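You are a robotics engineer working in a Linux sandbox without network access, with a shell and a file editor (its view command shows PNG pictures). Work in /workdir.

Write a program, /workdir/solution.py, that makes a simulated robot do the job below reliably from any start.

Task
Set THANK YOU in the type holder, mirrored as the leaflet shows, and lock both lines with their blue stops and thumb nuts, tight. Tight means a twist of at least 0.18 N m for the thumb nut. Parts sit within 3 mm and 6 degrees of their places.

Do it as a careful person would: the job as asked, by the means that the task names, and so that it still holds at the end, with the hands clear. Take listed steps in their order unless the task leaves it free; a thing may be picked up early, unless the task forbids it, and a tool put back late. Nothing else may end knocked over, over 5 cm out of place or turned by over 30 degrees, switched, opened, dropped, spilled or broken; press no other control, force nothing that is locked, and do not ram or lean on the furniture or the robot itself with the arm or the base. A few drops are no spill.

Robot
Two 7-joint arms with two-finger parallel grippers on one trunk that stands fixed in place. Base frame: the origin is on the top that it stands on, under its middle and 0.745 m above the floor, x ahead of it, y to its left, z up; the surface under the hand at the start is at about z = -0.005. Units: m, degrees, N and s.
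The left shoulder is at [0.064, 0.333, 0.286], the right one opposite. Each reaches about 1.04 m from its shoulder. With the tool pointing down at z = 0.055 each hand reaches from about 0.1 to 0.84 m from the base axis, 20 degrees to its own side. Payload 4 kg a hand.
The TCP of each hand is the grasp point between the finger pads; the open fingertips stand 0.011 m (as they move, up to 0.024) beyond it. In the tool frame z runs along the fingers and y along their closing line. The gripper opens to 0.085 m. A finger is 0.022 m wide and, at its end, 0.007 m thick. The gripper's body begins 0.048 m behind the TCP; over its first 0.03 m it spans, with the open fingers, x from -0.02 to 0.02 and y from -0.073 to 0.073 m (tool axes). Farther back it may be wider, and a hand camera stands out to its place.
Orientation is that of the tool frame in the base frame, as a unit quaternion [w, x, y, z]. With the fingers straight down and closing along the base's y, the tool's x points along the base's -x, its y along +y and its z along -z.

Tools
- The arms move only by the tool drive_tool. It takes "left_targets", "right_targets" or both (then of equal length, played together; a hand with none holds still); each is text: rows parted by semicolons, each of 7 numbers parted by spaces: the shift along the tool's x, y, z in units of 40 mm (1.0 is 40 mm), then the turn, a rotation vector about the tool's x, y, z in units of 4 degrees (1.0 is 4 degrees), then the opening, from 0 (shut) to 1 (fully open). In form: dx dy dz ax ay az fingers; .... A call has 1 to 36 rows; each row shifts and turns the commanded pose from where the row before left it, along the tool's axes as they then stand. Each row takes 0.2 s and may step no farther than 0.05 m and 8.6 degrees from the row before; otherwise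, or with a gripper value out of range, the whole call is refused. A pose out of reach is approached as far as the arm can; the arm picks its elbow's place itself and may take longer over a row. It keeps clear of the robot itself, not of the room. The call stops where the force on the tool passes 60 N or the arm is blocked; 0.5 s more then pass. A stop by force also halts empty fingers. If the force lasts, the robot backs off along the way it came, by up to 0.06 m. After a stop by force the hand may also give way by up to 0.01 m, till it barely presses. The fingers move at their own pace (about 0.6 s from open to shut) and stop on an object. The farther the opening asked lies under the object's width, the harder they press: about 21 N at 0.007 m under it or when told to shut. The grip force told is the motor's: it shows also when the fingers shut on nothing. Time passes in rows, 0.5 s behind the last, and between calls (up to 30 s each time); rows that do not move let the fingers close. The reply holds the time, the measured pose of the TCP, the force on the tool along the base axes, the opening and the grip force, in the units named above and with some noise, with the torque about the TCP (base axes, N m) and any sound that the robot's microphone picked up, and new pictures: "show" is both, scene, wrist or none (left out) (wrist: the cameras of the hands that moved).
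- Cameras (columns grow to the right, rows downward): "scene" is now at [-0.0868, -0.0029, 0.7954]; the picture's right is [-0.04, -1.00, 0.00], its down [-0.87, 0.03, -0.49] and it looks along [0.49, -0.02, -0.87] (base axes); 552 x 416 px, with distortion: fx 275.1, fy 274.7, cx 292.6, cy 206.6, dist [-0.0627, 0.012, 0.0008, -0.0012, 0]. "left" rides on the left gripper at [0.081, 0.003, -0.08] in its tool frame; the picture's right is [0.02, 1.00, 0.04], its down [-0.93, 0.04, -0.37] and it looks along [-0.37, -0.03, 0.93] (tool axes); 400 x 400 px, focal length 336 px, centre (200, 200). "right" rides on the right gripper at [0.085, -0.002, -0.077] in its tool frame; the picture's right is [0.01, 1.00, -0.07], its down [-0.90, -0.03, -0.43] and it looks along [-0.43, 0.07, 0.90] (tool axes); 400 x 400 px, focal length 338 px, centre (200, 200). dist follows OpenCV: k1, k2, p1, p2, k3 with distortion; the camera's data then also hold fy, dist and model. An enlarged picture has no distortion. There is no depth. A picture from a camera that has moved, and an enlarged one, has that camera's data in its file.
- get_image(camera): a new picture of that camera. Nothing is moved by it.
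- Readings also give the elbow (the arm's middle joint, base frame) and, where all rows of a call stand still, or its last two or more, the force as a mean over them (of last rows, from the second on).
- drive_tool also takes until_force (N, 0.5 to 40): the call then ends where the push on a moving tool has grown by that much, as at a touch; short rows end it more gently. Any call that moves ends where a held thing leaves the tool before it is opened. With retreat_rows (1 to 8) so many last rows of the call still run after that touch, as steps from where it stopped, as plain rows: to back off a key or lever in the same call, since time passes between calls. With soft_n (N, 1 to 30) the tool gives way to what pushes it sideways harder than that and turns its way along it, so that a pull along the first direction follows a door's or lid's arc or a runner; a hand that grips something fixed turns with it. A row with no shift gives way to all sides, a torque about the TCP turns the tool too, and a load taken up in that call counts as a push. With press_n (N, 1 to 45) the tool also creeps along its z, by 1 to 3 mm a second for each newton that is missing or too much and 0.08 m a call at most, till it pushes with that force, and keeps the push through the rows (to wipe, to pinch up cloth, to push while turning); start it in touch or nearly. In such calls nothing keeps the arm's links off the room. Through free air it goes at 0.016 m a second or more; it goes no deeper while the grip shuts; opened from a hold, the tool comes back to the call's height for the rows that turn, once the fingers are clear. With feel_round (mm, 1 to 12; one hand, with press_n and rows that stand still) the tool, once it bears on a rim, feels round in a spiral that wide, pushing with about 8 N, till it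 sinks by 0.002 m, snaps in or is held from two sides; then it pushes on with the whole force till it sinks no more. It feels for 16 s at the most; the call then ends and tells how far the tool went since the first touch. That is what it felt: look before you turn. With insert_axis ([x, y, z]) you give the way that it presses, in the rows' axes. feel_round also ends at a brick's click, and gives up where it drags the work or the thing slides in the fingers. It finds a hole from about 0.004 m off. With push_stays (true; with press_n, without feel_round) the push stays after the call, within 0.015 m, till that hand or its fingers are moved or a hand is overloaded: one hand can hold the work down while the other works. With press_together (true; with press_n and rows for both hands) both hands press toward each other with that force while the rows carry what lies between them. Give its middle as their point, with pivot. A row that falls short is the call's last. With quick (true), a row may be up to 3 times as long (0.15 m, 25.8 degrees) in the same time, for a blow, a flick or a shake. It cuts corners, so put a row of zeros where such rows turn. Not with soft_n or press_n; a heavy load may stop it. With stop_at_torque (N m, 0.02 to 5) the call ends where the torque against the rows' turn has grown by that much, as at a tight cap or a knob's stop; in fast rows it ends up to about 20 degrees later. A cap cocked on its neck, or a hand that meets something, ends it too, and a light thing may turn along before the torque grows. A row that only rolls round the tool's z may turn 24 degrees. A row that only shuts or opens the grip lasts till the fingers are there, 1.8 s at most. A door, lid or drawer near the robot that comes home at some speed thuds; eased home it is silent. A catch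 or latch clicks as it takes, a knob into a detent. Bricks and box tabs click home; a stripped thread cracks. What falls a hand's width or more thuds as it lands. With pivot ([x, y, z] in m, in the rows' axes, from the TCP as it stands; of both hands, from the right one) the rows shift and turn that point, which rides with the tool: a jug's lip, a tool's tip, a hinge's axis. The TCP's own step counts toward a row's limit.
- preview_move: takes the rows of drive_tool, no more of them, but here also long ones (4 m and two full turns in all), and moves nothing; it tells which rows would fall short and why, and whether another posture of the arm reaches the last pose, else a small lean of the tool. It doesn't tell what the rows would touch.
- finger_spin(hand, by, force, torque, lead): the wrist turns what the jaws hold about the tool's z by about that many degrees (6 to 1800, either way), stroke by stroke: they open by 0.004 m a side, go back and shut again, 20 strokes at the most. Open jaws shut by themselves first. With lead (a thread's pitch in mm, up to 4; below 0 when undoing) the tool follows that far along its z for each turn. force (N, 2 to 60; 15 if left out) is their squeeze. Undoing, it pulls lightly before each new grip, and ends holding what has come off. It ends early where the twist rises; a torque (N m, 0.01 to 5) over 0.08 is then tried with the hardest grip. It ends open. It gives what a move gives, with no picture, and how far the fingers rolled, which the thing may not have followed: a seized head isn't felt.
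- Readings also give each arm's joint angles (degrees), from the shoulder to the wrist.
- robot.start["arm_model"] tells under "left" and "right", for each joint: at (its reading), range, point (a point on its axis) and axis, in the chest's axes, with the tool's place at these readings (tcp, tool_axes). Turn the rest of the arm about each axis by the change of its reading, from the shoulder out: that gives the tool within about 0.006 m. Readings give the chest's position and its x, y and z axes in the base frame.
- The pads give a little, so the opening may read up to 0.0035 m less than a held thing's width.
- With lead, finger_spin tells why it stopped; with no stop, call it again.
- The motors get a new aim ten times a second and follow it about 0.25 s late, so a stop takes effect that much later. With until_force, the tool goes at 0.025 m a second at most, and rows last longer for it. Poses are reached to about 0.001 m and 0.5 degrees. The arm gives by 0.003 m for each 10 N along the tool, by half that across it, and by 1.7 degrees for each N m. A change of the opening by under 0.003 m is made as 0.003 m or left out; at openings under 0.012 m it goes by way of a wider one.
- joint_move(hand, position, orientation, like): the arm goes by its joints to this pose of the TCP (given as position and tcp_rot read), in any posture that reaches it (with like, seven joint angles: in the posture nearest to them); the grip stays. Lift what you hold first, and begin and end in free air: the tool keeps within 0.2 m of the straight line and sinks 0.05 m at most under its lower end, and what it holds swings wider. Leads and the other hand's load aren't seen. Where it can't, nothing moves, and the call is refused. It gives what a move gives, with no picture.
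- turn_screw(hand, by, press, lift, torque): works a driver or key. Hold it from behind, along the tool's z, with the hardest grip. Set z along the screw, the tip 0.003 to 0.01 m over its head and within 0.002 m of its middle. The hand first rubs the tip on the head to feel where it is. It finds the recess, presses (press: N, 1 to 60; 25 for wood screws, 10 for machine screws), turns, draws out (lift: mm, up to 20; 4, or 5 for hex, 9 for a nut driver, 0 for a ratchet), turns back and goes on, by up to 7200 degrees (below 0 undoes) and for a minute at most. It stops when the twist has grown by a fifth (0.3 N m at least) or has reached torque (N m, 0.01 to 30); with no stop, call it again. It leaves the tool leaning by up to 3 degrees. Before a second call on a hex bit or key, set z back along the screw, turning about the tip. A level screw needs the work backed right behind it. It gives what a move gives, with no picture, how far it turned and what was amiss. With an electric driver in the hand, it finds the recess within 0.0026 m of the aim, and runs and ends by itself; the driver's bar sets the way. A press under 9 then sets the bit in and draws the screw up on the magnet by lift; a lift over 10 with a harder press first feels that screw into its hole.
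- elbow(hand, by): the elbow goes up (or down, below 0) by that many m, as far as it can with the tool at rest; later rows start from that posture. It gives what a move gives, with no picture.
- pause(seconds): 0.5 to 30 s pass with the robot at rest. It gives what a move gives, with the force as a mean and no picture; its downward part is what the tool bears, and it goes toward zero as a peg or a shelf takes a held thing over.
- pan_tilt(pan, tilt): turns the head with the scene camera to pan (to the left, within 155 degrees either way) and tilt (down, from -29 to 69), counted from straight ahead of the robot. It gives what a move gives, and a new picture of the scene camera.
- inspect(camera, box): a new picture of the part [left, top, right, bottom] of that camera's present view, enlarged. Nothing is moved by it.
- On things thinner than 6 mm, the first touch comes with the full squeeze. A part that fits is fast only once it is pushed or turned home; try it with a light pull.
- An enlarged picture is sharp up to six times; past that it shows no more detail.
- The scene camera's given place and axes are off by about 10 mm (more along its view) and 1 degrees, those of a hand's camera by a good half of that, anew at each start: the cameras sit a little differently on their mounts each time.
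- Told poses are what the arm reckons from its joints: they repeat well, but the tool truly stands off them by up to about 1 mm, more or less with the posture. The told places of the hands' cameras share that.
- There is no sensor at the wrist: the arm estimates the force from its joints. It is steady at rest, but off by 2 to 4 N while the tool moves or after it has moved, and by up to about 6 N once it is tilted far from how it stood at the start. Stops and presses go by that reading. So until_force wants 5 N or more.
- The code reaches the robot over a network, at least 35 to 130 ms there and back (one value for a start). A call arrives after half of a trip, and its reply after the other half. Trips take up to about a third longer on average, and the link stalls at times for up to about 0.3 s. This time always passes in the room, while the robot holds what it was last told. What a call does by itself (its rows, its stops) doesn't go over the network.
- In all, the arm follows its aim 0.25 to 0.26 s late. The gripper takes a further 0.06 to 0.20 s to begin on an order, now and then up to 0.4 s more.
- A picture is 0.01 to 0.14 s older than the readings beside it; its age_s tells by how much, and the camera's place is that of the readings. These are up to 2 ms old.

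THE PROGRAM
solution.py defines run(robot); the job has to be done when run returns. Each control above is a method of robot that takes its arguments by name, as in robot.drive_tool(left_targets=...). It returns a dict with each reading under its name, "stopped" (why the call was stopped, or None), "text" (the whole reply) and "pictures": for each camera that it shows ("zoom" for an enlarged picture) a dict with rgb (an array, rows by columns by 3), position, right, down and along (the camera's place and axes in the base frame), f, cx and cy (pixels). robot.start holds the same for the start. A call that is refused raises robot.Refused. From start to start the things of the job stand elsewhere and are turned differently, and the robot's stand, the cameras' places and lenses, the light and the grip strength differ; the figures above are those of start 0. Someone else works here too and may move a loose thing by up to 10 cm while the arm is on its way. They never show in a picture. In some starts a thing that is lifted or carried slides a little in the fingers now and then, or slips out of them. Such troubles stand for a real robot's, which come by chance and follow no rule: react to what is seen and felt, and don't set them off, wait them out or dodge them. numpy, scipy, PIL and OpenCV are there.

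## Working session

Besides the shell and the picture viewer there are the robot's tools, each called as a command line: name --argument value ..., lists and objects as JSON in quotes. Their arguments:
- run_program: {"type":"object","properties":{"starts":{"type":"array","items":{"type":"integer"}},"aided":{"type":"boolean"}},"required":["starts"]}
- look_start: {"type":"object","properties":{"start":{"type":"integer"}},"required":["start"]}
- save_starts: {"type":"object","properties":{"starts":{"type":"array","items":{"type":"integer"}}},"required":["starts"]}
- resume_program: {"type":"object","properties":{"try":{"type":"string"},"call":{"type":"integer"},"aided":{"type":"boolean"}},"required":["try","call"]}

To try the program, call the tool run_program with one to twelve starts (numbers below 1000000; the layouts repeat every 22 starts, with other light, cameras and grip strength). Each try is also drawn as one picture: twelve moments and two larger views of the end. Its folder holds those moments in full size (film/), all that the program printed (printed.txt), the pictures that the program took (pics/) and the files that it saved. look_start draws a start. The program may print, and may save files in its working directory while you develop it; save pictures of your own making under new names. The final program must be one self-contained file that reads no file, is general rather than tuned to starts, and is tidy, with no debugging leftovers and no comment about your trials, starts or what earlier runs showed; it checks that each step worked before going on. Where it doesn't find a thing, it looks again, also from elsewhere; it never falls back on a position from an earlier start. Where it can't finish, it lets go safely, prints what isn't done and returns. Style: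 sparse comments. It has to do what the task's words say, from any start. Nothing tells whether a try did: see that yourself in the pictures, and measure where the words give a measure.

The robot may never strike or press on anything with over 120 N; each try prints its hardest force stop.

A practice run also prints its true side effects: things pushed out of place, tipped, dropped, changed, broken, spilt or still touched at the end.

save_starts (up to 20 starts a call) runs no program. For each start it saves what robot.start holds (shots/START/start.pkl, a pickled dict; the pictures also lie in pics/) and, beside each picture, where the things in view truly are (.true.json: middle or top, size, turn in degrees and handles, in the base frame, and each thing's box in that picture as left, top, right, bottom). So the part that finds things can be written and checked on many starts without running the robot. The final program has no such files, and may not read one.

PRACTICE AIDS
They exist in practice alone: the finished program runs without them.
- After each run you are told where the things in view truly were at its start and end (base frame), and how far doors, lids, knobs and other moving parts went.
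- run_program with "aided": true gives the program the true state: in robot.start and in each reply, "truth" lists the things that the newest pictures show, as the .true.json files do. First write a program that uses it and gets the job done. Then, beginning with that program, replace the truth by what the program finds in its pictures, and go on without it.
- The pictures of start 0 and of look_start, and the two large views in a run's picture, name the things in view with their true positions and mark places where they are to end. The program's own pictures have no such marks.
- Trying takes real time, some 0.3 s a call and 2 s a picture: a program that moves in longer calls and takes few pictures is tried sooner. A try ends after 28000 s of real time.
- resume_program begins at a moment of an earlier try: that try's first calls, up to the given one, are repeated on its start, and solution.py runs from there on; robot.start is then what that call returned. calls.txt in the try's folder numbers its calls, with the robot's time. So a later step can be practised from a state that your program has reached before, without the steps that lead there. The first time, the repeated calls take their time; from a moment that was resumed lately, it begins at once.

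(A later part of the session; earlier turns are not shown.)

```bash
cd /workdir && ls dev/src && wc -l dev/src/* && cat dev/src/j_job.py
```

```text
a_geo.py
b_kin.py
c_view.py
d_edges.py
e_holder.py
f_parts.py
f_room.py
g_arm.py
h_plan.py
i_look.py
j_job.py
   110 dev/src/a_geo.py
   135 dev/src/b_kin.py
    78 dev/src/c_view.py
   149 dev/src/d_edges.py
   121 dev/src/e_holder.py
   203 dev/src/f_parts.py
   130 dev/src/f_room.py
   167 dev/src/g_arm.py
   338 dev/src/h_plan.py
   410 dev/src/i_look.py
   371 dev/src/j_job.py
  2212 total


# ---------------------------------------------------------------- the job

TWIST = 0.22  # N m: the 0.18 that counts as tight, and a margin for the arm's reading
OFFSETS = np.array([0 * X, -1.2 * X, 1.2 * X, Y, -Y, -2.3 * X, 2.3 * X]) * MM


class Job(Scout):
    """Takes each part to its place and tightens the nuts."""

    def __init__(self, robot):
        super().__init__(robot)
        self.held = self.plan = None
        self.last_seen = None

    def work(self):
        self.get_bearings()
        slots = self.world.slots
        self.complete([slot for slot in slots if slot.shape.name not in ("stop", "nut")])
        self.complete([slot for slot in slots if slot.shape.name != "nut"])
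        self.complete(slots)

    def complete(self, slots):
        """Fills the slots in order, then looks them all over and mends what is amiss."""
        for _ in range(3):
            for slot in slots:
                self.last_seen = None
                self.persist(slot)
            if self.audit(slots):
                return
        raise Unfinished("parts do not stay in their places")

    def persist(self, slot):
        """Sets a slot's part, and tightens it if it is a nut, starting over after each setback."""
        for _ in range(16):
            try:
                if slot.part or self.advance(slot):
                    if slot.shape.name != "nut" or slot.tight or self.tighten(slot):
                        return
            except (Setback, self.robot.Refused):
                self.recover()
        raise Unfinished(f"{slot} could not be {'tightened' if slot.part else 'set'}")

    def audit(self, slots):
        """Looks at parts that have been set; those that are not in place count as loose again."""
        world = self.world
        doubtful = [slot for slot in slots if slot.part and not slot.tight]
        self.arm.gap = 0.03
        for slant, end in itertools.product((0, 0.3, -0.3), (-45 * MM, -115 * MM)):
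            near = [slot for slot in doubtful if abs(slot.present_pose()[0, 3] - end) < 0.045]
            target = apply(world.holder, [end, 0, 0.01])
            if near and self.look(target, [0.24, 0.28], world.holder[:3, :3] @ [slant, 0.1, -1]):
                view = self.close_up(target, 0.06)
                doubtful = [slot for slot in doubtful if slot not in near or not self.check_slot(slot, view)]
        for slot in doubtful:
            slot.part = None
        return all(slot.part for slot in slots)

    def advance(self, slot):
        """Makes one move toward filling a slot, and tells if it is filled."""
        world = self.world
        later = [other for other in world.slots[world.slots.index(slot):] if other in world.filled(slot.line)]
        if later:
            if later[-1].tight:
                raise Unfinished(f"{slot} is out of place in a locked line")
            part, later[-1].part = later[-1].part, None
            return self.put_aside(part)
        part = self.find(slot.shape, self.last_seen)
        for other in world.loose_parts():
            if other is not part and world.over_holder(other.place, 0):
                return self.put_aside(other)
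        return self.move(part, lambda part: self.choose_plan(part, slot))

    def put_aside(self, part):
        return self.move(part, lambda part: self.world.plan_relay(part, self.arm))

    def choose_plan(self, part, slot):
        """Straight into the slot if that is easy enough, else by way of a free spot."""
        straight, ideal = self.world.plan_setting(part, slot, self.arm)
        if not ideal:
            raise Unfinished(f"no hand can get to the place of {slot}")
        if straight and straight.cost < ideal.cost + 30 + 100 * part.relays:
            return straight
        return self.world.plan_relay(part, ideal.arm) or straight

    def move(self, part, planner):
        self.last_seen = part.place
        plan = planner(part)
        if not plan:
            return self.make_room(part)
        for _ in range(4):
            self.use(plan.arm)
            part = self.approach(part, plan)
            gaps = [plan.width, plan.width + PICK_PLAY]
            around = self.world.obstacles(self.arm, part)
            if min(around.clearance(part.pose @ plan.grip, finger_balls(gap)) for gap in gaps) > 0:
                break
            plan = planner(part)
            if not plan:
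                return False
            if plan.arm is self.arm and angle_between(part.pose @ plan.grip, self.arm.aim) < 15:
                break
        else:
            return False
        self.pick(part, plan)
        return self.set_in() if plan.slot else self.put_down()

    def make_room(self, part):
        """Gets to know more of the table, or takes away the neighbour that blocks a part."""
        world = self.world
        near = [other for other in world.loose_parts() if 0 < length(other.place - part.place) < 0.07]
        for other in sorted(near, key=lambda other: length(other.place - part.place)):
            if world.plan_relay(other, self.arm):
                return self.put_aside(other)
        self.forget(part)
        between = np.mean([arm.base for arm in self.arms], 0) + 0.3 * X
        self.survey(lambda: False, 1.0 * (length(world.map.cells - between) < 0.2), 0.42)
        return False

    def approach(self, part, plan):
        """Brings the open hand over a part and measures from two sides where it is now."""
        arm, world, views = self.arm, self.world, []
        arm.gap = plan.width + PICK_PLAY
        grip, around = part.pose @ plan.grip, world.obstacles(arm)
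        first = next((tool for tool in grip @ OVERLOOKS if np.isfinite(strain(arm.base, tool))
                      and around.arm_clearance(arm.base, tool, arm.gap) > 0.012
                      and around.clearance(tool, finger_balls(arm.gap)) > 0.01), None)
        try:
            for tool in [first] * (first is not None) + [grip @ BACK_OFF]:
                arm.drive([tool]) if views else self.travel(tool)
                views.insert(0, self.close_up(part.place).behind(world.part_boxes(part)))
        except Setback:
            world.failures.append((arm, grip))
            raise
        found = self.identify(views, part.place, part)
        if not found or found.shape is not part.shape or angle_between(found.pose, part.pose) > 20:
            world.refuted += [part.place] * (not found)
            self.forget(part)
            self.note(found)
            raise Setback(f"the {part.shape.name} is not as it was")
        part.pose = found.pose
        return part

    def reach_in(self, tool):
        """Lowers the open fingers round a part."""
        self.arm.drive([tool @ frame(-0.03 * Z)], step=0.015, swing=5)
        self.arm.drive([tool], step=0.004, touching=True, until_force=9)
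        if length((self.arm.pose - tool)[:3, 3]) > 2.5 * MM:
            self.world.failures.append((self.arm, tool))
            raise Setback("the fingers met something")

    def pick(self, part, plan):
        arm = self.arm
        self.reach_in(part.pose @ plan.grip)
        arm.set_gap(0)
        if abs(arm.opening - plan.width) > (1.5 if plan.slot and part.shape.name != "nut" else 3.5) * MM:
            self.world.failures.append((arm, arm.pose))
            raise Setback(f"the {part.shape.name} is not between the fingers")
        self.forget(part)
        self.held, self.plan = part, plan
        plan.grip = plan.grip @ frame(apply(inverse(part.pose @ plan.grip), arm.pose[:3, 3]) * [1, 0, 1])
        self.lift()

    def lift(self):
        self.arm.drive([shifted(self.arm.aim, 0.04 * Z)], step=0.012)

    def carry(self, pose):
        """Takes the held part through free air to a pose."""
        hull = apply(inverse(self.plan.grip), self.held.shape.hull[::2])
        self.travel(pose @ self.plan.grip, np.column_stack([hull, np.zeros(len(hull))]))

    def check_hold(self):
        """Measures how the held part sits in the fingers, and gives the close-up."""
        arm, plan, shape = self.arm, self.plan, self.held.shape
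        if arm.opening < plan.width - 4 * MM:
            raise Setback(f"the {shape.name} slipped out")
        expected = arm.pose @ inverse(plan.grip)
        view = self.close_up(expected[:3, 3] - 0.012 * Z)
        found = fit_held(shape, view, expected, arm.pose @ frame((tip_reach(plan.width) - 4 * MM) * Z))
        if found.share < 0.55:
            raise Setback(f"the {shape.name} sits askew in the fingers")
        plan.grip = inverse(found.pose) @ arm.pose
        return view.behind(moved(found.pose, shape.boxes) + self.world.part_boxes())

    def set_in(self):
        """Takes the held part into its slot, and tells if it is seen there afterwards."""
        arm, world, plan, slot = self.arm, self.world, self.plan, self.plan.slot
        on_stud = slot.shape.name in ("stop", "nut")
        line = world.filled(slot.line)
        push = max(other.short for other in [plan, *line]) - plan.short + 2.5 * MM
        gap = frame(-push * X * (not on_stud))
        thread = LONGEST_THREAD * MM * (slot.shape.name == "nut")
        height = 0.021 if thread else 0.029
        self.carry(shifted(arm.holder @ gap @ plan.goal, 0.05 * Z))
        self.last_seen = apply(arm.holder, plan.goal[:3, 3])
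        for offset in OFFSETS:
            arm.drive([shifted(arm.holder @ gap @ plan.goal, height * Z) @ plan.grip], step=0.012, swing=4)
            holder = self.holder_in(self.check_hold())
            if not world.fits(arm, plan):
                raise Setback(f"the {slot.shape.name} has slid too far in the fingers")
            tool = holder @ shifted(gap, offset) @ plan.goal @ plan.grip
            arm.drive([shifted(tool, (height - 3 * MM) * Z)], step=0.008, swing=4)
            raised = self.lower(tool, on_stud)
            if raised < max(thread, 3 * MM):
                break
            self.lift_to(tool[2, 3] + height)
        else:
            raise Setback(f"{slot} does not go in")
        if not on_stud:
            self.close_line(holder @ plan.goal @ plan.grip, holder[:3, 0])
        slot.part, slot.short, slot.raised = self.held, plan.short, np.clip(raised - MM, 0, thread)
        for other in [*line, slot]:
            other.short = min(other.short, plan.short)
            other.part.pose = world.holder @ other.present_pose()
        self.release(RELEASE_PLAY)
        return self.check_slot(slot, self.close_up(slot.part.place)) or self.audit([slot])

    def lower(self, tool, firmly):
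        """Lowers the held part till it bears on something, and gives the height that it falls short by."""
        depth = -1.5 * MM if firmly else 1.2 * MM
        self.arm.drive([shifted(tool, depth * Z)], step=0.0015, touching=True, until_force=6)
        return self.arm.pose[2, 3] - tool[2, 3]

    def close_line(self, home, along):
        """Slides the held part, just clear of the channel's floor, against its line and sets it down."""
        arm, press = self.arm, 0 if self.plan.short else 1.8 * MM
        arm.drive([arm.aim])
        arm.drive([shifted(home, 1.2 * MM * Z + press * along)] * 3, step=0.001, touching=True)
        reached = np.clip((arm.pose - home)[:3, 3] @ along - 0.2 * MM, -2 * MM, 2 * MM)
        arm.drive([shifted(home, reached * along - 0.3 * MM * Z)], step=0.001, touching=True)

    def lift_to(self, z):
        self.arm.drive([shifted(self.arm.aim, max(z - self.arm.aim[2, 3], 0) * Z)], step=0.012)

    def choose_rest(self):
        """Finds a place on the table for the held part, as it now sits in the fingers."""
        plan, taker = self.plan, self.plan.taker or self.arm
        rest = self.world.plan_rest(self.arm, taker, self.held, plan.grip[None], np.zeros(1), plan.width)
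        plan.goal = rest.goal if rest else self.held.pose

    def put_down(self):
        """Puts the held part on the table, to be taken up anew."""
        arm, plan, part = self.arm, self.plan, self.held
        self.carry(shifted(plan.goal, 0.04 * Z))
        planned = plan.grip
        with suppress(Setback):
            self.check_hold()
        if angle_between(planned, plan.grip) > 6:
            self.choose_rest()
            self.carry(shifted(plan.goal, 0.04 * Z))
        self.last_seen = plan.goal[:3, 3]
        arm.drive([shifted(plan.goal, 0.014 * Z) @ plan.grip], step=0.01, swing=4)
        self.lower(plan.goal @ plan.grip, True)
        part.pose, part.circled = plan.goal, False
        part.relays += 1
        self.release(PICK_PLAY)
        return False

    def release(self, play):
        self.world.parts.append(self.held)
        self.held = None
        self.arm.set_gap(self.arm.opening + play)
        self.arm.drive([self.arm.aim @ BACK_OFF], step=0.012)

    def recover(self):
        """Gets the working hand empty and clear of things after a step went wrong."""
        arm, world = self.arm, self.world
        for attempt in range(5):
            with suppress(Setback, self.robot.Refused):
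                if self.held:
                    arm.set_gap(0)
                    if arm.opening > 6 * MM and attempt < 3:
                        self.lift_to(world.table + 0.1)
                        self.choose_rest()
                        return self.put_down()
                    if arm.opening > 6 * MM:
                        below = shifted(arm.aim, (world.table + 0.02 - arm.aim[2, 3]) * Z)
                        arm.drive([below], step=0.004, touching=True, until_force=6)
                    self.held, self.last_seen = None, arm.pose[:3, 3] * [1, 1, 0]
                if arm.pose[2, 3] < world.table + 0.075:
                    arm.set_gap(max(arm.gap, arm.opening + RELEASE_PLAY * (arm.gap == 0)))
                    ways = np.stack([shifted(arm.aim, 0.05 * Z), arm.aim @ BACK_OFF])
                    order = np.argsort(-world.obstacles(arm).arm_clearance(arm.base, ways, arm.gap))
                    arm.drive([ways[order[attempt % 2]]], step=0.012)
                return self.lift_to(world.table + 0.1)

    def stroke(self, plan, swing, **options):
        """Goes back with open fingers, grips the nut and turns it on. Tells if the twist stopped it."""
        def arc(last, sink):
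            shares = np.linspace(0, 1, int(abs(last - angle()) / 8) + 2)[1:]
            turns = turn(Z, angle() + shares * (last - angle()))
            return plan.goal @ frame(-sink * np.outer(shares, Z), turns) @ plan.grip

        def angle():
            return bearing((inverse(plan.goal) @ arm.aim @ inverse(plan.grip))[:, 0])

        arm, (start, end) = self.arm, plan.sweep
        arm.drive(arc(start, 0), swing=8.4)
        idle = arm.force
        arm.set_gap(0)
        if abs(arm.opening - plan.width) > 3.5 * MM:
            raise Setback("the nut is not between the fingers")
        push = arm.force - idle
        lead = THREAD_PITCH * MM * (start - end) / 360
        stalled = arm.drive(arc(end, lead), swing=swing, touching=True, **options)
        push += arm.force
        arm.set_gap(plan.width + SPIN_PLAY)
        # The nut pushes the gripping hand toward its true axis.
        plan.goal = shifted(plan.goal, np.clip(push - arm.force, -8, 8) * [1, 1, 0] * 0.035 * MM)
        return stalled

    def work_nut(self, plan):
        """Turns a nut down as far as it stands over its seat. On the seat it is wrung as far as the
        fingers can, and this tells if it twice bore the twist."""
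        arm, slot, bore = self.arm, plan.slot, False
        arm.gap = plan.width + SPIN_PLAY
        self.travel(arm.holder @ slot.pose @ plan.grip @ frame(-0.03 * Z))
        plan.goal = self.holder_in(self.close_up(slot.part.place).behind(self.world.part_boxes())) @ slot.pose
        self.reach_in(plan.goal @ plan.grip)
        turns, swing = slot.raised / (THREAD_PITCH * MM) + 0.4, 8.4
        if slot.raised < 1.5 * MM:
            stalls = (self.stroke(plan, 4.2, stop_at_torque=TWIST) for _ in range(10))
            bore = any(stalls) and any(stalls)
            turns, swing = 0.7, 4.2
        for _ in range(int(np.ceil(360 * turns / np.ptp(plan.sweep)))):
            self.stroke(plan, swing)
        arm.drive([arm.aim @ BACK_OFF], step=0.012)
        return bore

    def tighten(self, slot):
        """Works a nut till it has borne the twist and is seen to have sunk no farther."""
        plan = self.world.plan_strokes(slot, self.arm)
        if not plan:
            raise Unfinished(f"no hand can turn {slot}")
        self.use(plan.arm)
        bore = False
        for _ in range(6):
            height = self.nut_height(slot)
            if height is None:
                slot.part = None
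                return False
            if bore and abs(height - slot.raised) < 0.3 * THREAD_PITCH * MM:
                slot.tight = True
                return True
            slot.raised = height
            bore = self.work_nut(plan)
        return False

    def stand_clear(self):
        if self.arm:
            self.recover()
            with suppress(Setback, self.robot.Refused):
                polar = to_polar(self.arm.base, self.arm.aim)
                polar[1:5] = 0.4, TALLEST + 0.1, 0, 0
                self.travel(from_polar(self.arm.base, polar))

    def undone(self):
        return [f"{slot} is not {'tight' if slot.part else 'set'}" for slot in self.world.slots
                if not slot.part or slot.shape.name == "nut" and not slot.tight] or ["nothing is set"]


def run(robot):
    job = Job(robot)
    try:
        job.work()
        print("THANK YOU is set and both lines are locked.")
    except Exception as reason:
        print(f"Stopped because {reason}. Not done: {'; '.join(job.undone())}.")
    finally:
        job.stand_clear()
```

```bash
cd /workdir && cat dev/src/i_look.py
```

```text
# ---------------------------------------------------------------- looking round

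CALIBRATION_VIEWS = [(-85, 0.24, (0.03, 0), (0, 0)), (-45, 0.32, (-0.05, 0), (0.35, 0)),
                     (0, 0.24, (0, -0.03), (-0.5, 0)), (0, 0.24, (0, 0), (0.3, 0)),
                     (45, 0.32, (0.06, 0), (0, 0.4)), (85, 0.24, (-0.02, 0), (0, 0))]


class Unfinished(Exception):
    """The job cannot go on."""


class Scout:
    """Moves the arms through free air and finds out where things are."""

    def __init__(self, robot):
        self.robot = robot
        self.arms = [Arm(robot, "left"), Arm(robot, "right")]
        self.world = World(self.arms)
        self.arm = self.lost = None

    def get_ready(self):
        """Lifts both hands over everything on the table."""
        for arm in self.arms:
            polar = to_polar(arm.base, arm.aim)
            polar[2] = max(polar[2], TALLEST + 0.08)
            arm.drive([from_polar(arm.base, polar)])
            polar[1:3] = 0.4, TALLEST + 0.15
            arm.drive([from_polar(arm.base, polar)], gap=0.03)
            polar[3:] = 0
            arm.take_posture(from_polar(arm.base, polar + [20 * arm.sign, 0, 0, 0, 0, 0]))

    def use(self, arm):
        """Makes an arm the working one, with the other out of its way."""
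        if not arm.working:
            self.arm = other = self.arms[arm is self.arms[0]]
            self.travel(other.park)
            self.arm, arm.working, other.working = arm, True, False
        if arm.holder is None and self.world.slots:
            self.calibrate()

    def travel(self, goal, load=None):
        """Goes through free air to a pose. A shoulder that has wound itself round is first
        turned back, where the upper arm stands upright."""
        arm = self.arm
        if abs(arm.joints[2]) > 90:
            swing = arm.sign * np.clip(arm.sign * to_polar(arm.base, arm.aim)[0], -30, 110)
            upright = from_polar(arm.base, [swing, 0.31, TALLEST + 0.15, 0, 0, 0])
            with suppress(Setback, self.robot.Refused):
                self.follow_route(upright, load)
                arm.take_posture(upright)
        self.follow_route(goal, load)

    def follow_route(self, goal, load):
        arm, obstacles = self.arm, self.world.obstacles(self.arm)
        route = plan_route(arm.base, arm.aim, goal, obstacles, max(arm.gap, arm.opening), load)
        if route is None:
            raise Setback("there is no clear way")
        for first in range(0, len(route), 30):
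            arm.drive(route[first:first + 30])
            arm.raise_elbow()

    def stands(self, target, distances):
        """Safe tool poses that look at a point, their cameras' poses and the costs of going there."""
        arm, obstacles = self.arm, self.world.obstacles(self.arm)
        tools = np.concatenate([viewpoints(arm, target, distance) for distance in distances])
        cameras = tools @ arm.mount()
        cost = strain(arm.base, tools) + 100 * abs(length(cameras[:, :3, 3] - target) - distances[0])
        cost += 0.08 * abs(to_polar(arm.base, tools) - to_polar(arm.base, arm.aim))[:, 5]
        cost += 0.1 * lean_of(tools)
        safe = (np.isfinite(cost) & (obstacles.arm_clearance(arm.base, tools, arm.gap) > 0.03)
                & (obstacles.clearance(tools, finger_balls(arm.gap)[::5]) > 0.025))
        return tools[safe], cameras[safe], cost[safe]

    def look(self, target, distances, direction=-Z, heading=None, size=0.02):
        """Points the hand's camera at a target, as nearly along a direction as it can."""
        tools, cameras, cost = self.stands(target, distances)
        cost += np.degrees(np.arccos(np.clip(unit(target - cameras[:, :3, 3]) @ unit(direction), -1, 1)))
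        if heading is not None and len(tools):
            cost += 0.6 * abs(to_polar(self.arm.base, tools)[:, 5] - heading)
        clear = (k for k in np.argsort(cost) if not screened(
            target + size * CUBE[1::3], cameras[k, :3, 3], self.world.screens(self.arm, tools[k])).any())
        for k in itertools.islice(clear, 4):
            with suppress(Setback):
                self.travel(tools[k])
                return True
        return False

    def photo(self):
        return self.arm.photo().behind(self.world.screens(self.arm, self.arm.pose))

    def close_up(self, point, radius=0.045):
        arm, world = self.arm, self.world
        walls = moved(shifted(arm.holder, -1.5 * MM * Z), world.holder_model.boxes)
        return arm.close_up(point, radius).behind(world.screens(arm, arm.pose) + walls)

    def scene_views(self):
        yield View(self.robot.get_image(camera="scene")["pictures"]["scene"])
        for pan in (0, -60, 60, -120, 120):
            yield View(self.robot.pan_tilt(pan=pan, tilt=60)["pictures"]["scene"])

    def find_holder(self, first_view):
        """Spots the holder with the head's camera, and makes sure of it with a hand's."""
        for scene in itertools.chain([first_view], self.scene_views()):
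            for likeness, pose in spot_holder(scene, [0.25, 0, 0.012], 0.7, 0.004):
                if likeness > 0.45 and self.confirm_holder(apply(pose, HOLDER_MIDDLE)):
                    return
        raise Unfinished("the type holder was not found")

    def confirm_holder(self, middle):
        for arm in sorted(self.arms, key=lambda arm: abs(length(middle - arm.base) - 0.42)):
            self.use(arm)
            for distances, size in (([0.48, 0.52], 0.04), ([0.56, 0.52, 0.6], 0.015)):
                if self.look(middle, distances, size=size):
                    view = self.photo()
                    rough = spot_holder(view, middle, 0.06, 0.002)[0][1]
                    found = track_holder(view, holder_model(USUAL_SCALE), rough)
                    if found.share > 0.7:
                        middle = view.at_height(apply(found.pose, HOLDER_MIDDLE), middle[2])
                        axes = turn(Z, bearing(found.pose[:, 0]))
                        self.world.holder = frame(middle, axes) @ frame(-HOLDER_MIDDLE)
                        return True
        return False

    def find_leaflet(self):
        """Looks beside the holder for the leaflet, which stands tall, and gives the pictures."""
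        for side in turn(Z, [0, 180, 90, -90]):
            axes, views = self.world.holder[:3, :3] @ side, []
            for along in (-0.08, 0.02, 0.12):
                target = apply(self.world.holder, HOLDER_MIDDLE) + axes @ [along, 0.25, 0.12]
                if self.look(target, [0.5, 0.45, 0.4], axes @ [0, 0.6, -1], size=0.06):
                    views.append(self.photo())
            if self.note_leaflet(views, 0, 0.02):
                return views
        return []

    def note_leaflet(self, views, table, margin):
        for view in views:
            view.correct(self.arm.fix)
        found = find_leaflet(views, table)
        if found:
            self.world.leaflet = [(pose, half + margin) for pose, half in leaflet_boxes(*found)]
        return found

    def calibrate(self):
        """Learns how the working arm's camera truly sits, from views of the holder and the fingers."""
        arm, world, shots = self.arm, self.world, []
        arm.gap = 0.035
        for heading, distance, aside, slant in CALIBRATION_VIEWS:
            target = apply(world.holder, HOLDER_MIDDLE + [*aside, 0])
            if self.look(target, [distance, distance + 0.05], world.holder[:3, :3] @ [*slant, -1], heading):
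                shots.append((self.photo().behind(world.part_boxes()), arm.pose, arm.opening))
        holder, scale, finger = world.holder, world.scale, None
        for with_fingers in (False, False, True, True):
            if with_fingers:
                offset = np.median([finger_offset(*shot) for shot in shots], 0)
                if length(offset) < 3 * MM:
                    finger = apply(inverse(arm.told_mount), PAD), apply(inverse(arm.mount()), PAD + offset)
            sightings = [(view, track_holder(view, holder_model(scale), holder)) for view, _, _ in shots]
            sightings = [pair for pair in sightings if pair[1].share > 0.68]
            if len(sightings) < 2:
                raise Setback("the holder does not show clearly")
            arm.fix, holder, scale = fit_camera(sightings, holder, scale, bool(world.slots), finger)
            for view, _, _ in shots:
                view.correct(arm.fix)
        arm.holder = holder
        return scale

    def get_bearings(self):
        world = self.world
        first_view = next(self.scene_views())
        self.get_ready()
        self.find_holder(first_view)
        leaflet_views = self.find_leaflet()
        world.table = 0.05
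        world.scale = retry(self.calibrate, 2)
        world.holder, world.holder_model = self.arm.holder, holder_model(world.scale)
        world.table = world.holder[2, 3] - BODY_HEIGHT * world.scale * MM
        self.note_leaflet(leaflet_views, world.table, 0.003)
        world.shapes = make_shapes(world.scale)
        world.slots = make_slots(world.shapes, world.scale)
        world.map = TableMap(apply(world.holder, HOLDER_MIDDLE) * [1, 1, 0] + world.table * Z)
        self.survey(world.all_found, self.likely_cells(), 0.42)

    def likely_cells(self, beyond=0.0):
        """Weights for the search: high on the stretch of table along the holder."""
        world = self.world
        x, y, _ = np.moveaxis(apply(inverse(world.holder), world.map.cells) - HOLDER_MIDDLE, -1, 0)
        weights = np.where((abs(x) < 0.46) & (abs(y + 0.03) < 0.24), 1.2 - world.map.range, beyond)
        fixed = Obstacles(-1, world.leaflet, world.rods(self.arm))
        return weights * (world.map.range < 0.64) * (fixed.distance(world.map.cells + 0.01 * Z) > 0.02)

    def survey(self, satisfied, weights, distance):
        """Looks over the weighted cells of the table for parts, till it is satisfied."""
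        cells, weights = self.world.map.cells[::2, ::2] + 0.012 * Z, weights[::2, ::2].copy()
        skipped, doubtful = np.zeros(weights.shape, bool), []
        self.arm.gap = 0.02
        for _ in range(16):
            demand = ndimage.gaussian_filter(weights, 5, mode="constant") * (weights > 0) * ~skipped
            if satisfied() or demand.max() < 0.004:
                break
            target = cells[np.unravel_index(np.argmax(demand), demand.shape)]
            skipped |= length(cells - target) < 0.05
            if self.overlook(target, distance, cells[weights > 0], weights[weights > 0]):
                view = self.photo()
                self.world.map.update(view)
                self.world.board = self.world.map.board()
                weights[view.sees(cells[..., None, :] + 0.018 * CUBE[1::6], 8).all(-1)] = 0
                for point in self.new_things(view, target):
                    if not satisfied() and sum(length(point - other) < 0.015 for other in doubtful) < 3:
                        doubtful += [point] * (not self.examine(point))
        return satisfied()

    def new_things(self, view, target):
        """Where a picture shows something unknown; a second pass masks the known things next to it."""
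        world, points = self.world, []
        for masked in (False, True):
            known = world.part_boxes() + moved(world.holder, world.holder_model.boxes)
            for point in small_things(view.behind(known * masked), target):
                sight = view.at_height(point, point[2] + np.array([[-6], [0], [8]]) * MM)
                if (view.sees(point + 6 * MM * CUBE[1::6]).all() and length(point - world.holder[:3, 3]) < 0.7
                        and Obstacles(-1, world.part_boxes()).distance(sight).min() > 5 * MM
                        and not world.over_holder(point, -0.012)
                        and all(length(point - other) > 0.01 for other in points)):
                    points.append(point)
                    yield point

    def overlook(self, target, distance, cells, weights):
        """Goes where the camera has the target and as many other cells as possible in view."""
        tools, cameras, cost = self.stands(target, [distance, 0.8 * distance])
        local = apply(inverse(cameras), cells)
        u, v = local[..., 0] / local[..., 2], local[..., 1] / local[..., 2]
        steep = unit(cameras[:, None, :3, 3] - cells)[..., 2] > 0.7
        worth = weights * (0.2 + np.exp(-(length(cells - target) / 0.15) ** 2))
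        covered = (abs(u) < 0.52) & (v > -0.52) & (v < 0.15) & steep
        gains = {k: (covered[k] & ~screened(cells, cameras[k, :3, 3], self.world.screens(self.arm, tools[k])))
                 @ worth / (60 + cost[k]) for k in np.argsort(-(covered @ worth) / (60 + cost))[:120]}
        for k in sorted(gains, key=gains.get, reverse=True)[:3]:
            if gains[k] > 0:
                with suppress(Setback):
                    self.travel(tools[k])
                    return True
        return False

    def examine(self, point):
        """Looks closely at something new, and notes it if it is a part that lies on the table."""
        part = self.identify([self.close_up(point)], point)
        return part and (part.share > 0.88 or self.world.map.surrounds(part.place)) and self.note(part)

    def identify(self, views, point, expected=None, names=None):
        """The part near a point. The holder's edges can mimic a block, but it is darker."""
        world = self.world
        rim = apply(world.holder, [(x * MM, y * MM * world.scale, 0)
                                   for x in range(-150, 1, 5) for y in (-43, -9, 9, 43)])
        rims = [view.rectified(rim[None])[0][0].mean(-1)[view.sees(rim + MM * Z)] for view in views]

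        def as_dark(part, view, shades):
            shade = np.percentile(part.shape.colours(view, part.pose).mean(-1), 20)
            return len(shades) > 5 and shade < 1.2 * np.median(shades) + 4

        def plausible(part):
            if part.shape.is_block and world.over_holder(part.place, 0.005):
                if all(as_dark(part, *pair) for pair in zip(views, rims)):
                    return False
            return part.shape.has_colour(views[0], part.pose)

        shapes = [world.shapes[name] for name in names or world.shapes]
        part = recognise(views, point, shapes, plausible, expected, self.lost)
        if part:
            part.pose = world.grounded(part, views[0], 3 * MM if len(views) > 1 else 12 * MM)
            if Obstacles(-1, moved(world.holder, world.holder_model.boxes[:-2])).distance(part.place) < MM:
                return None
        return part

    def note(self, part):
        """Adds a part to those known, in place of what was thought to be there. It has to show
        the more clearly, the more often a closer look has found nothing at that place."""
        world = self.world
        if not part or any(slot.part and mimics(part, slot.part) for slot in world.slots):
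            return None
        if part.share < 0.62 + 0.08 * sum(length(part.place - place) < 0.015 for place in world.refuted):
            return None
        for other in world.loose_parts():
            if length((other.place - part.place)[:2]) < 0.012:
                world.parts.remove(other)
        world.parts.append(part)
        return part

    def forget(self, part):
        if part in self.world.parts:
            self.world.parts.remove(part)

    def read_letter(self, part):
        """Looks from its sides at a letter whose face was not seen, and gives what is known then."""
        eyes = []
        sides = [sign * axis for axis in part.pose[:3, 2::-1].T if abs(axis[2]) < 0.5 for sign in (1, -1)]
        for side in sides:
            if self.look(part.place, [0.22, 0.26, 0.32], -Z - side, size=0.01):
                view = self.close_up(part.place).behind(self.world.part_boxes(part))
                found = self.identify([view], part.place, names=LETTERS)
                if found and found.legible:
                    self.forget(part)
                    return self.note(found)
                eyes.append(unit(view.eye - part.place))
        if abs(part.pose[2, 2]) < 0.5 and any(eye @ part.pose[:3, 2] > 0.3 for eye in eyes):
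            turned = part.pose @ frame(axes=turn(X if abs(part.pose[2, 0]) < 0.5 else Y, [90, 180, 270]))
            part.pose = min(turned, key=lambda pose: max(eye @ pose[:3, 2] for eye in eyes))
        part.circled = True
        return part

    def find(self, shape, last_seen):
        """A loose part of that shape, or else a letter that could be it."""
        world = self.world

        def candidates():
            loose = world.loose_parts()
            return ([part for part in loose if part.shape is shape and part.legible]
                    or [part for part in loose if not part.legible and shape.name in LETTERS])

        def enough():
            return len(candidates()) >= sum(slot.shape is shape and not slot.part for slot in world.slots)

        self.lost = None if enough() else shape
        searches = self.searches(enough, last_seen)
        near = world.holder[:3, 3] if last_seen is None else last_seen
        while enough() or any(searches) or candidates():
            part = min(candidates(), key=lambda part: (
                part.circled, round(abs(part.shape.half[0] - shape.half[0]) / MM),
                length(part.place - near) + 3 * max(0.85 - part.share, 0)))
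            if part.legible or part.circled:
                return part
            self.read_letter(part)
        raise Unfinished(f"no {shape.name} was found")

    def search_holder(self, found, near, slant):
        """Looks for parts lying on the holder. Its own edges mimic them, but not from two sides."""
        world = self.world
        points = apply(world.holder, np.outer([-20, -60, -100, -140], X * MM) + 8 * MM * Z)
        directions = [world.holder[:3, :3] @ (side * slant - Z) for side in (-1, 1)]
        for point in sorted(points, key=lambda point: length(point - near)):
            views = [self.close_up(point, 0.06).behind(world.part_boxes()) for direction in directions
                     if not found() and self.look(point, [0.22, 0.26], direction)]
            for spot in point + CUBE[1::3] * [0.013, 0.026, 0] @ world.holder[:3, :3].T:
                part = views and not found() and self.identify(views, spot)
                if part and part.shape.fit(views[-1:], part.pose, [0.7] * 6, (5, 3, 2)).share > 0.6:
                    self.note(part)
        return found()

    def searches(self, found, last_seen):
        """Ever wider searches for a missing part."""
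        world = self.world
        if last_seen is not None:
            if world.over_holder(last_seen, 0.02):
                yield self.search_holder(found, last_seen, 0.15 * X + 0.3 * Y)
            nearby = length(world.map.cells - last_seen) < 0.16
            yield self.survey(found, self.likely_cells(1) * nearby, 0.36)
        yield self.survey(found, self.likely_cells(0.2), 0.42)
        yield self.search_holder(found, world.holder[:3, 3], 0.3 * X - 0.25 * Y)
        for arm in sorted(self.arms, key=lambda arm: arm is not self.arm):
            self.use(arm)
            for part in world.loose_parts():
                if not found() and self.look(part.place, [0.22, 0.28]):
                    self.note(self.identify([self.close_up(part.place)], part.place))
            yield self.survey(found, self.likely_cells(0.2), 0.32)

    def holder_in(self, view):
        """The holder's pose as a close-up from the working arm shows it."""
        holder, model = self.arm.holder, self.world.holder_model
        fits = [model.fit([view], holder @ frame(shift * MM), [1.5, 1.5, 0.1, 0, 0, 0.1], (4, 3, 2))
                for shift in CUBE[1::3] * 1.2]
        best = max(fits, key=merit_of)
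        return best.pose if best.share > 0.45 else holder

    def check_slot(self, slot, view):
        """Whether a close-up shows the slot's part sitting in its place."""
        world = self.world
        place = self.holder_in(view.behind(world.part_boxes())) @ slot.present_pose()
        starts = [shifted(place, shift * MM * place[:3, 0]) for shift in (0, -1.2, 1.2)]
        views = [view.behind(world.part_boxes(slot.part))]
        fits = [slot.shape.fit(views, start, [2, 2, 0.1, 0.2, 0.2, 4]) for start in starts]
        found = max(fits, key=merit_of)
        askew = angle_between(found.pose, place) * (slot.shape.name != "nut")
        stopped = any(other.shape.name == "stop" for other in world.filled(slot.line))
        leeway = (3.5 if slot.short else 2.7 if stopped else 1.9) * MM
        return found.share > 0.55 and length(found.place - place[:3, 3]) < leeway and askew < 4.5

    def nut_height(self, slot):
        """How far a nut stands over its seat, seen from aside; None if it is not on its stud."""
        world, place = self.world, slot.part.place
        for side in (X, -Y, Y, X - Y, X + Y):
            if self.look(place, [0.2, 0.24, 0.28], world.holder[:3, :3] @ (0.8 * unit(side) - Z)):
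                view = self.close_up(place)
                seat = self.holder_in(view.behind(world.part_boxes())) @ slot.pose
                views = [view.behind(world.part_boxes(slot.part))]
                found = max((slot.shape.fit(views, shifted(seat, rise * MM * Z), [1, 1, 1, 0, 0, 0])
                             for rise in np.arange(-1, LONGEST_THREAD, 0.7)), key=merit_of)
                ahead = seat[:3, 3] - view.eye
                ray = (found.place - view.eye) @ turn(Z, bearing(ahead))
                _, aside, height = ray * length(ahead[:2]) / ray[0] - ahead[2] * Z
                if found.share > 0.55 and abs(aside) < 2 * MM and unit(ahead)[2] > -0.96:
                    return height
        return None


def retry(step, times):
    for _ in range(times - 1):
        with suppress(Setback):
            return step()
    return step()
```

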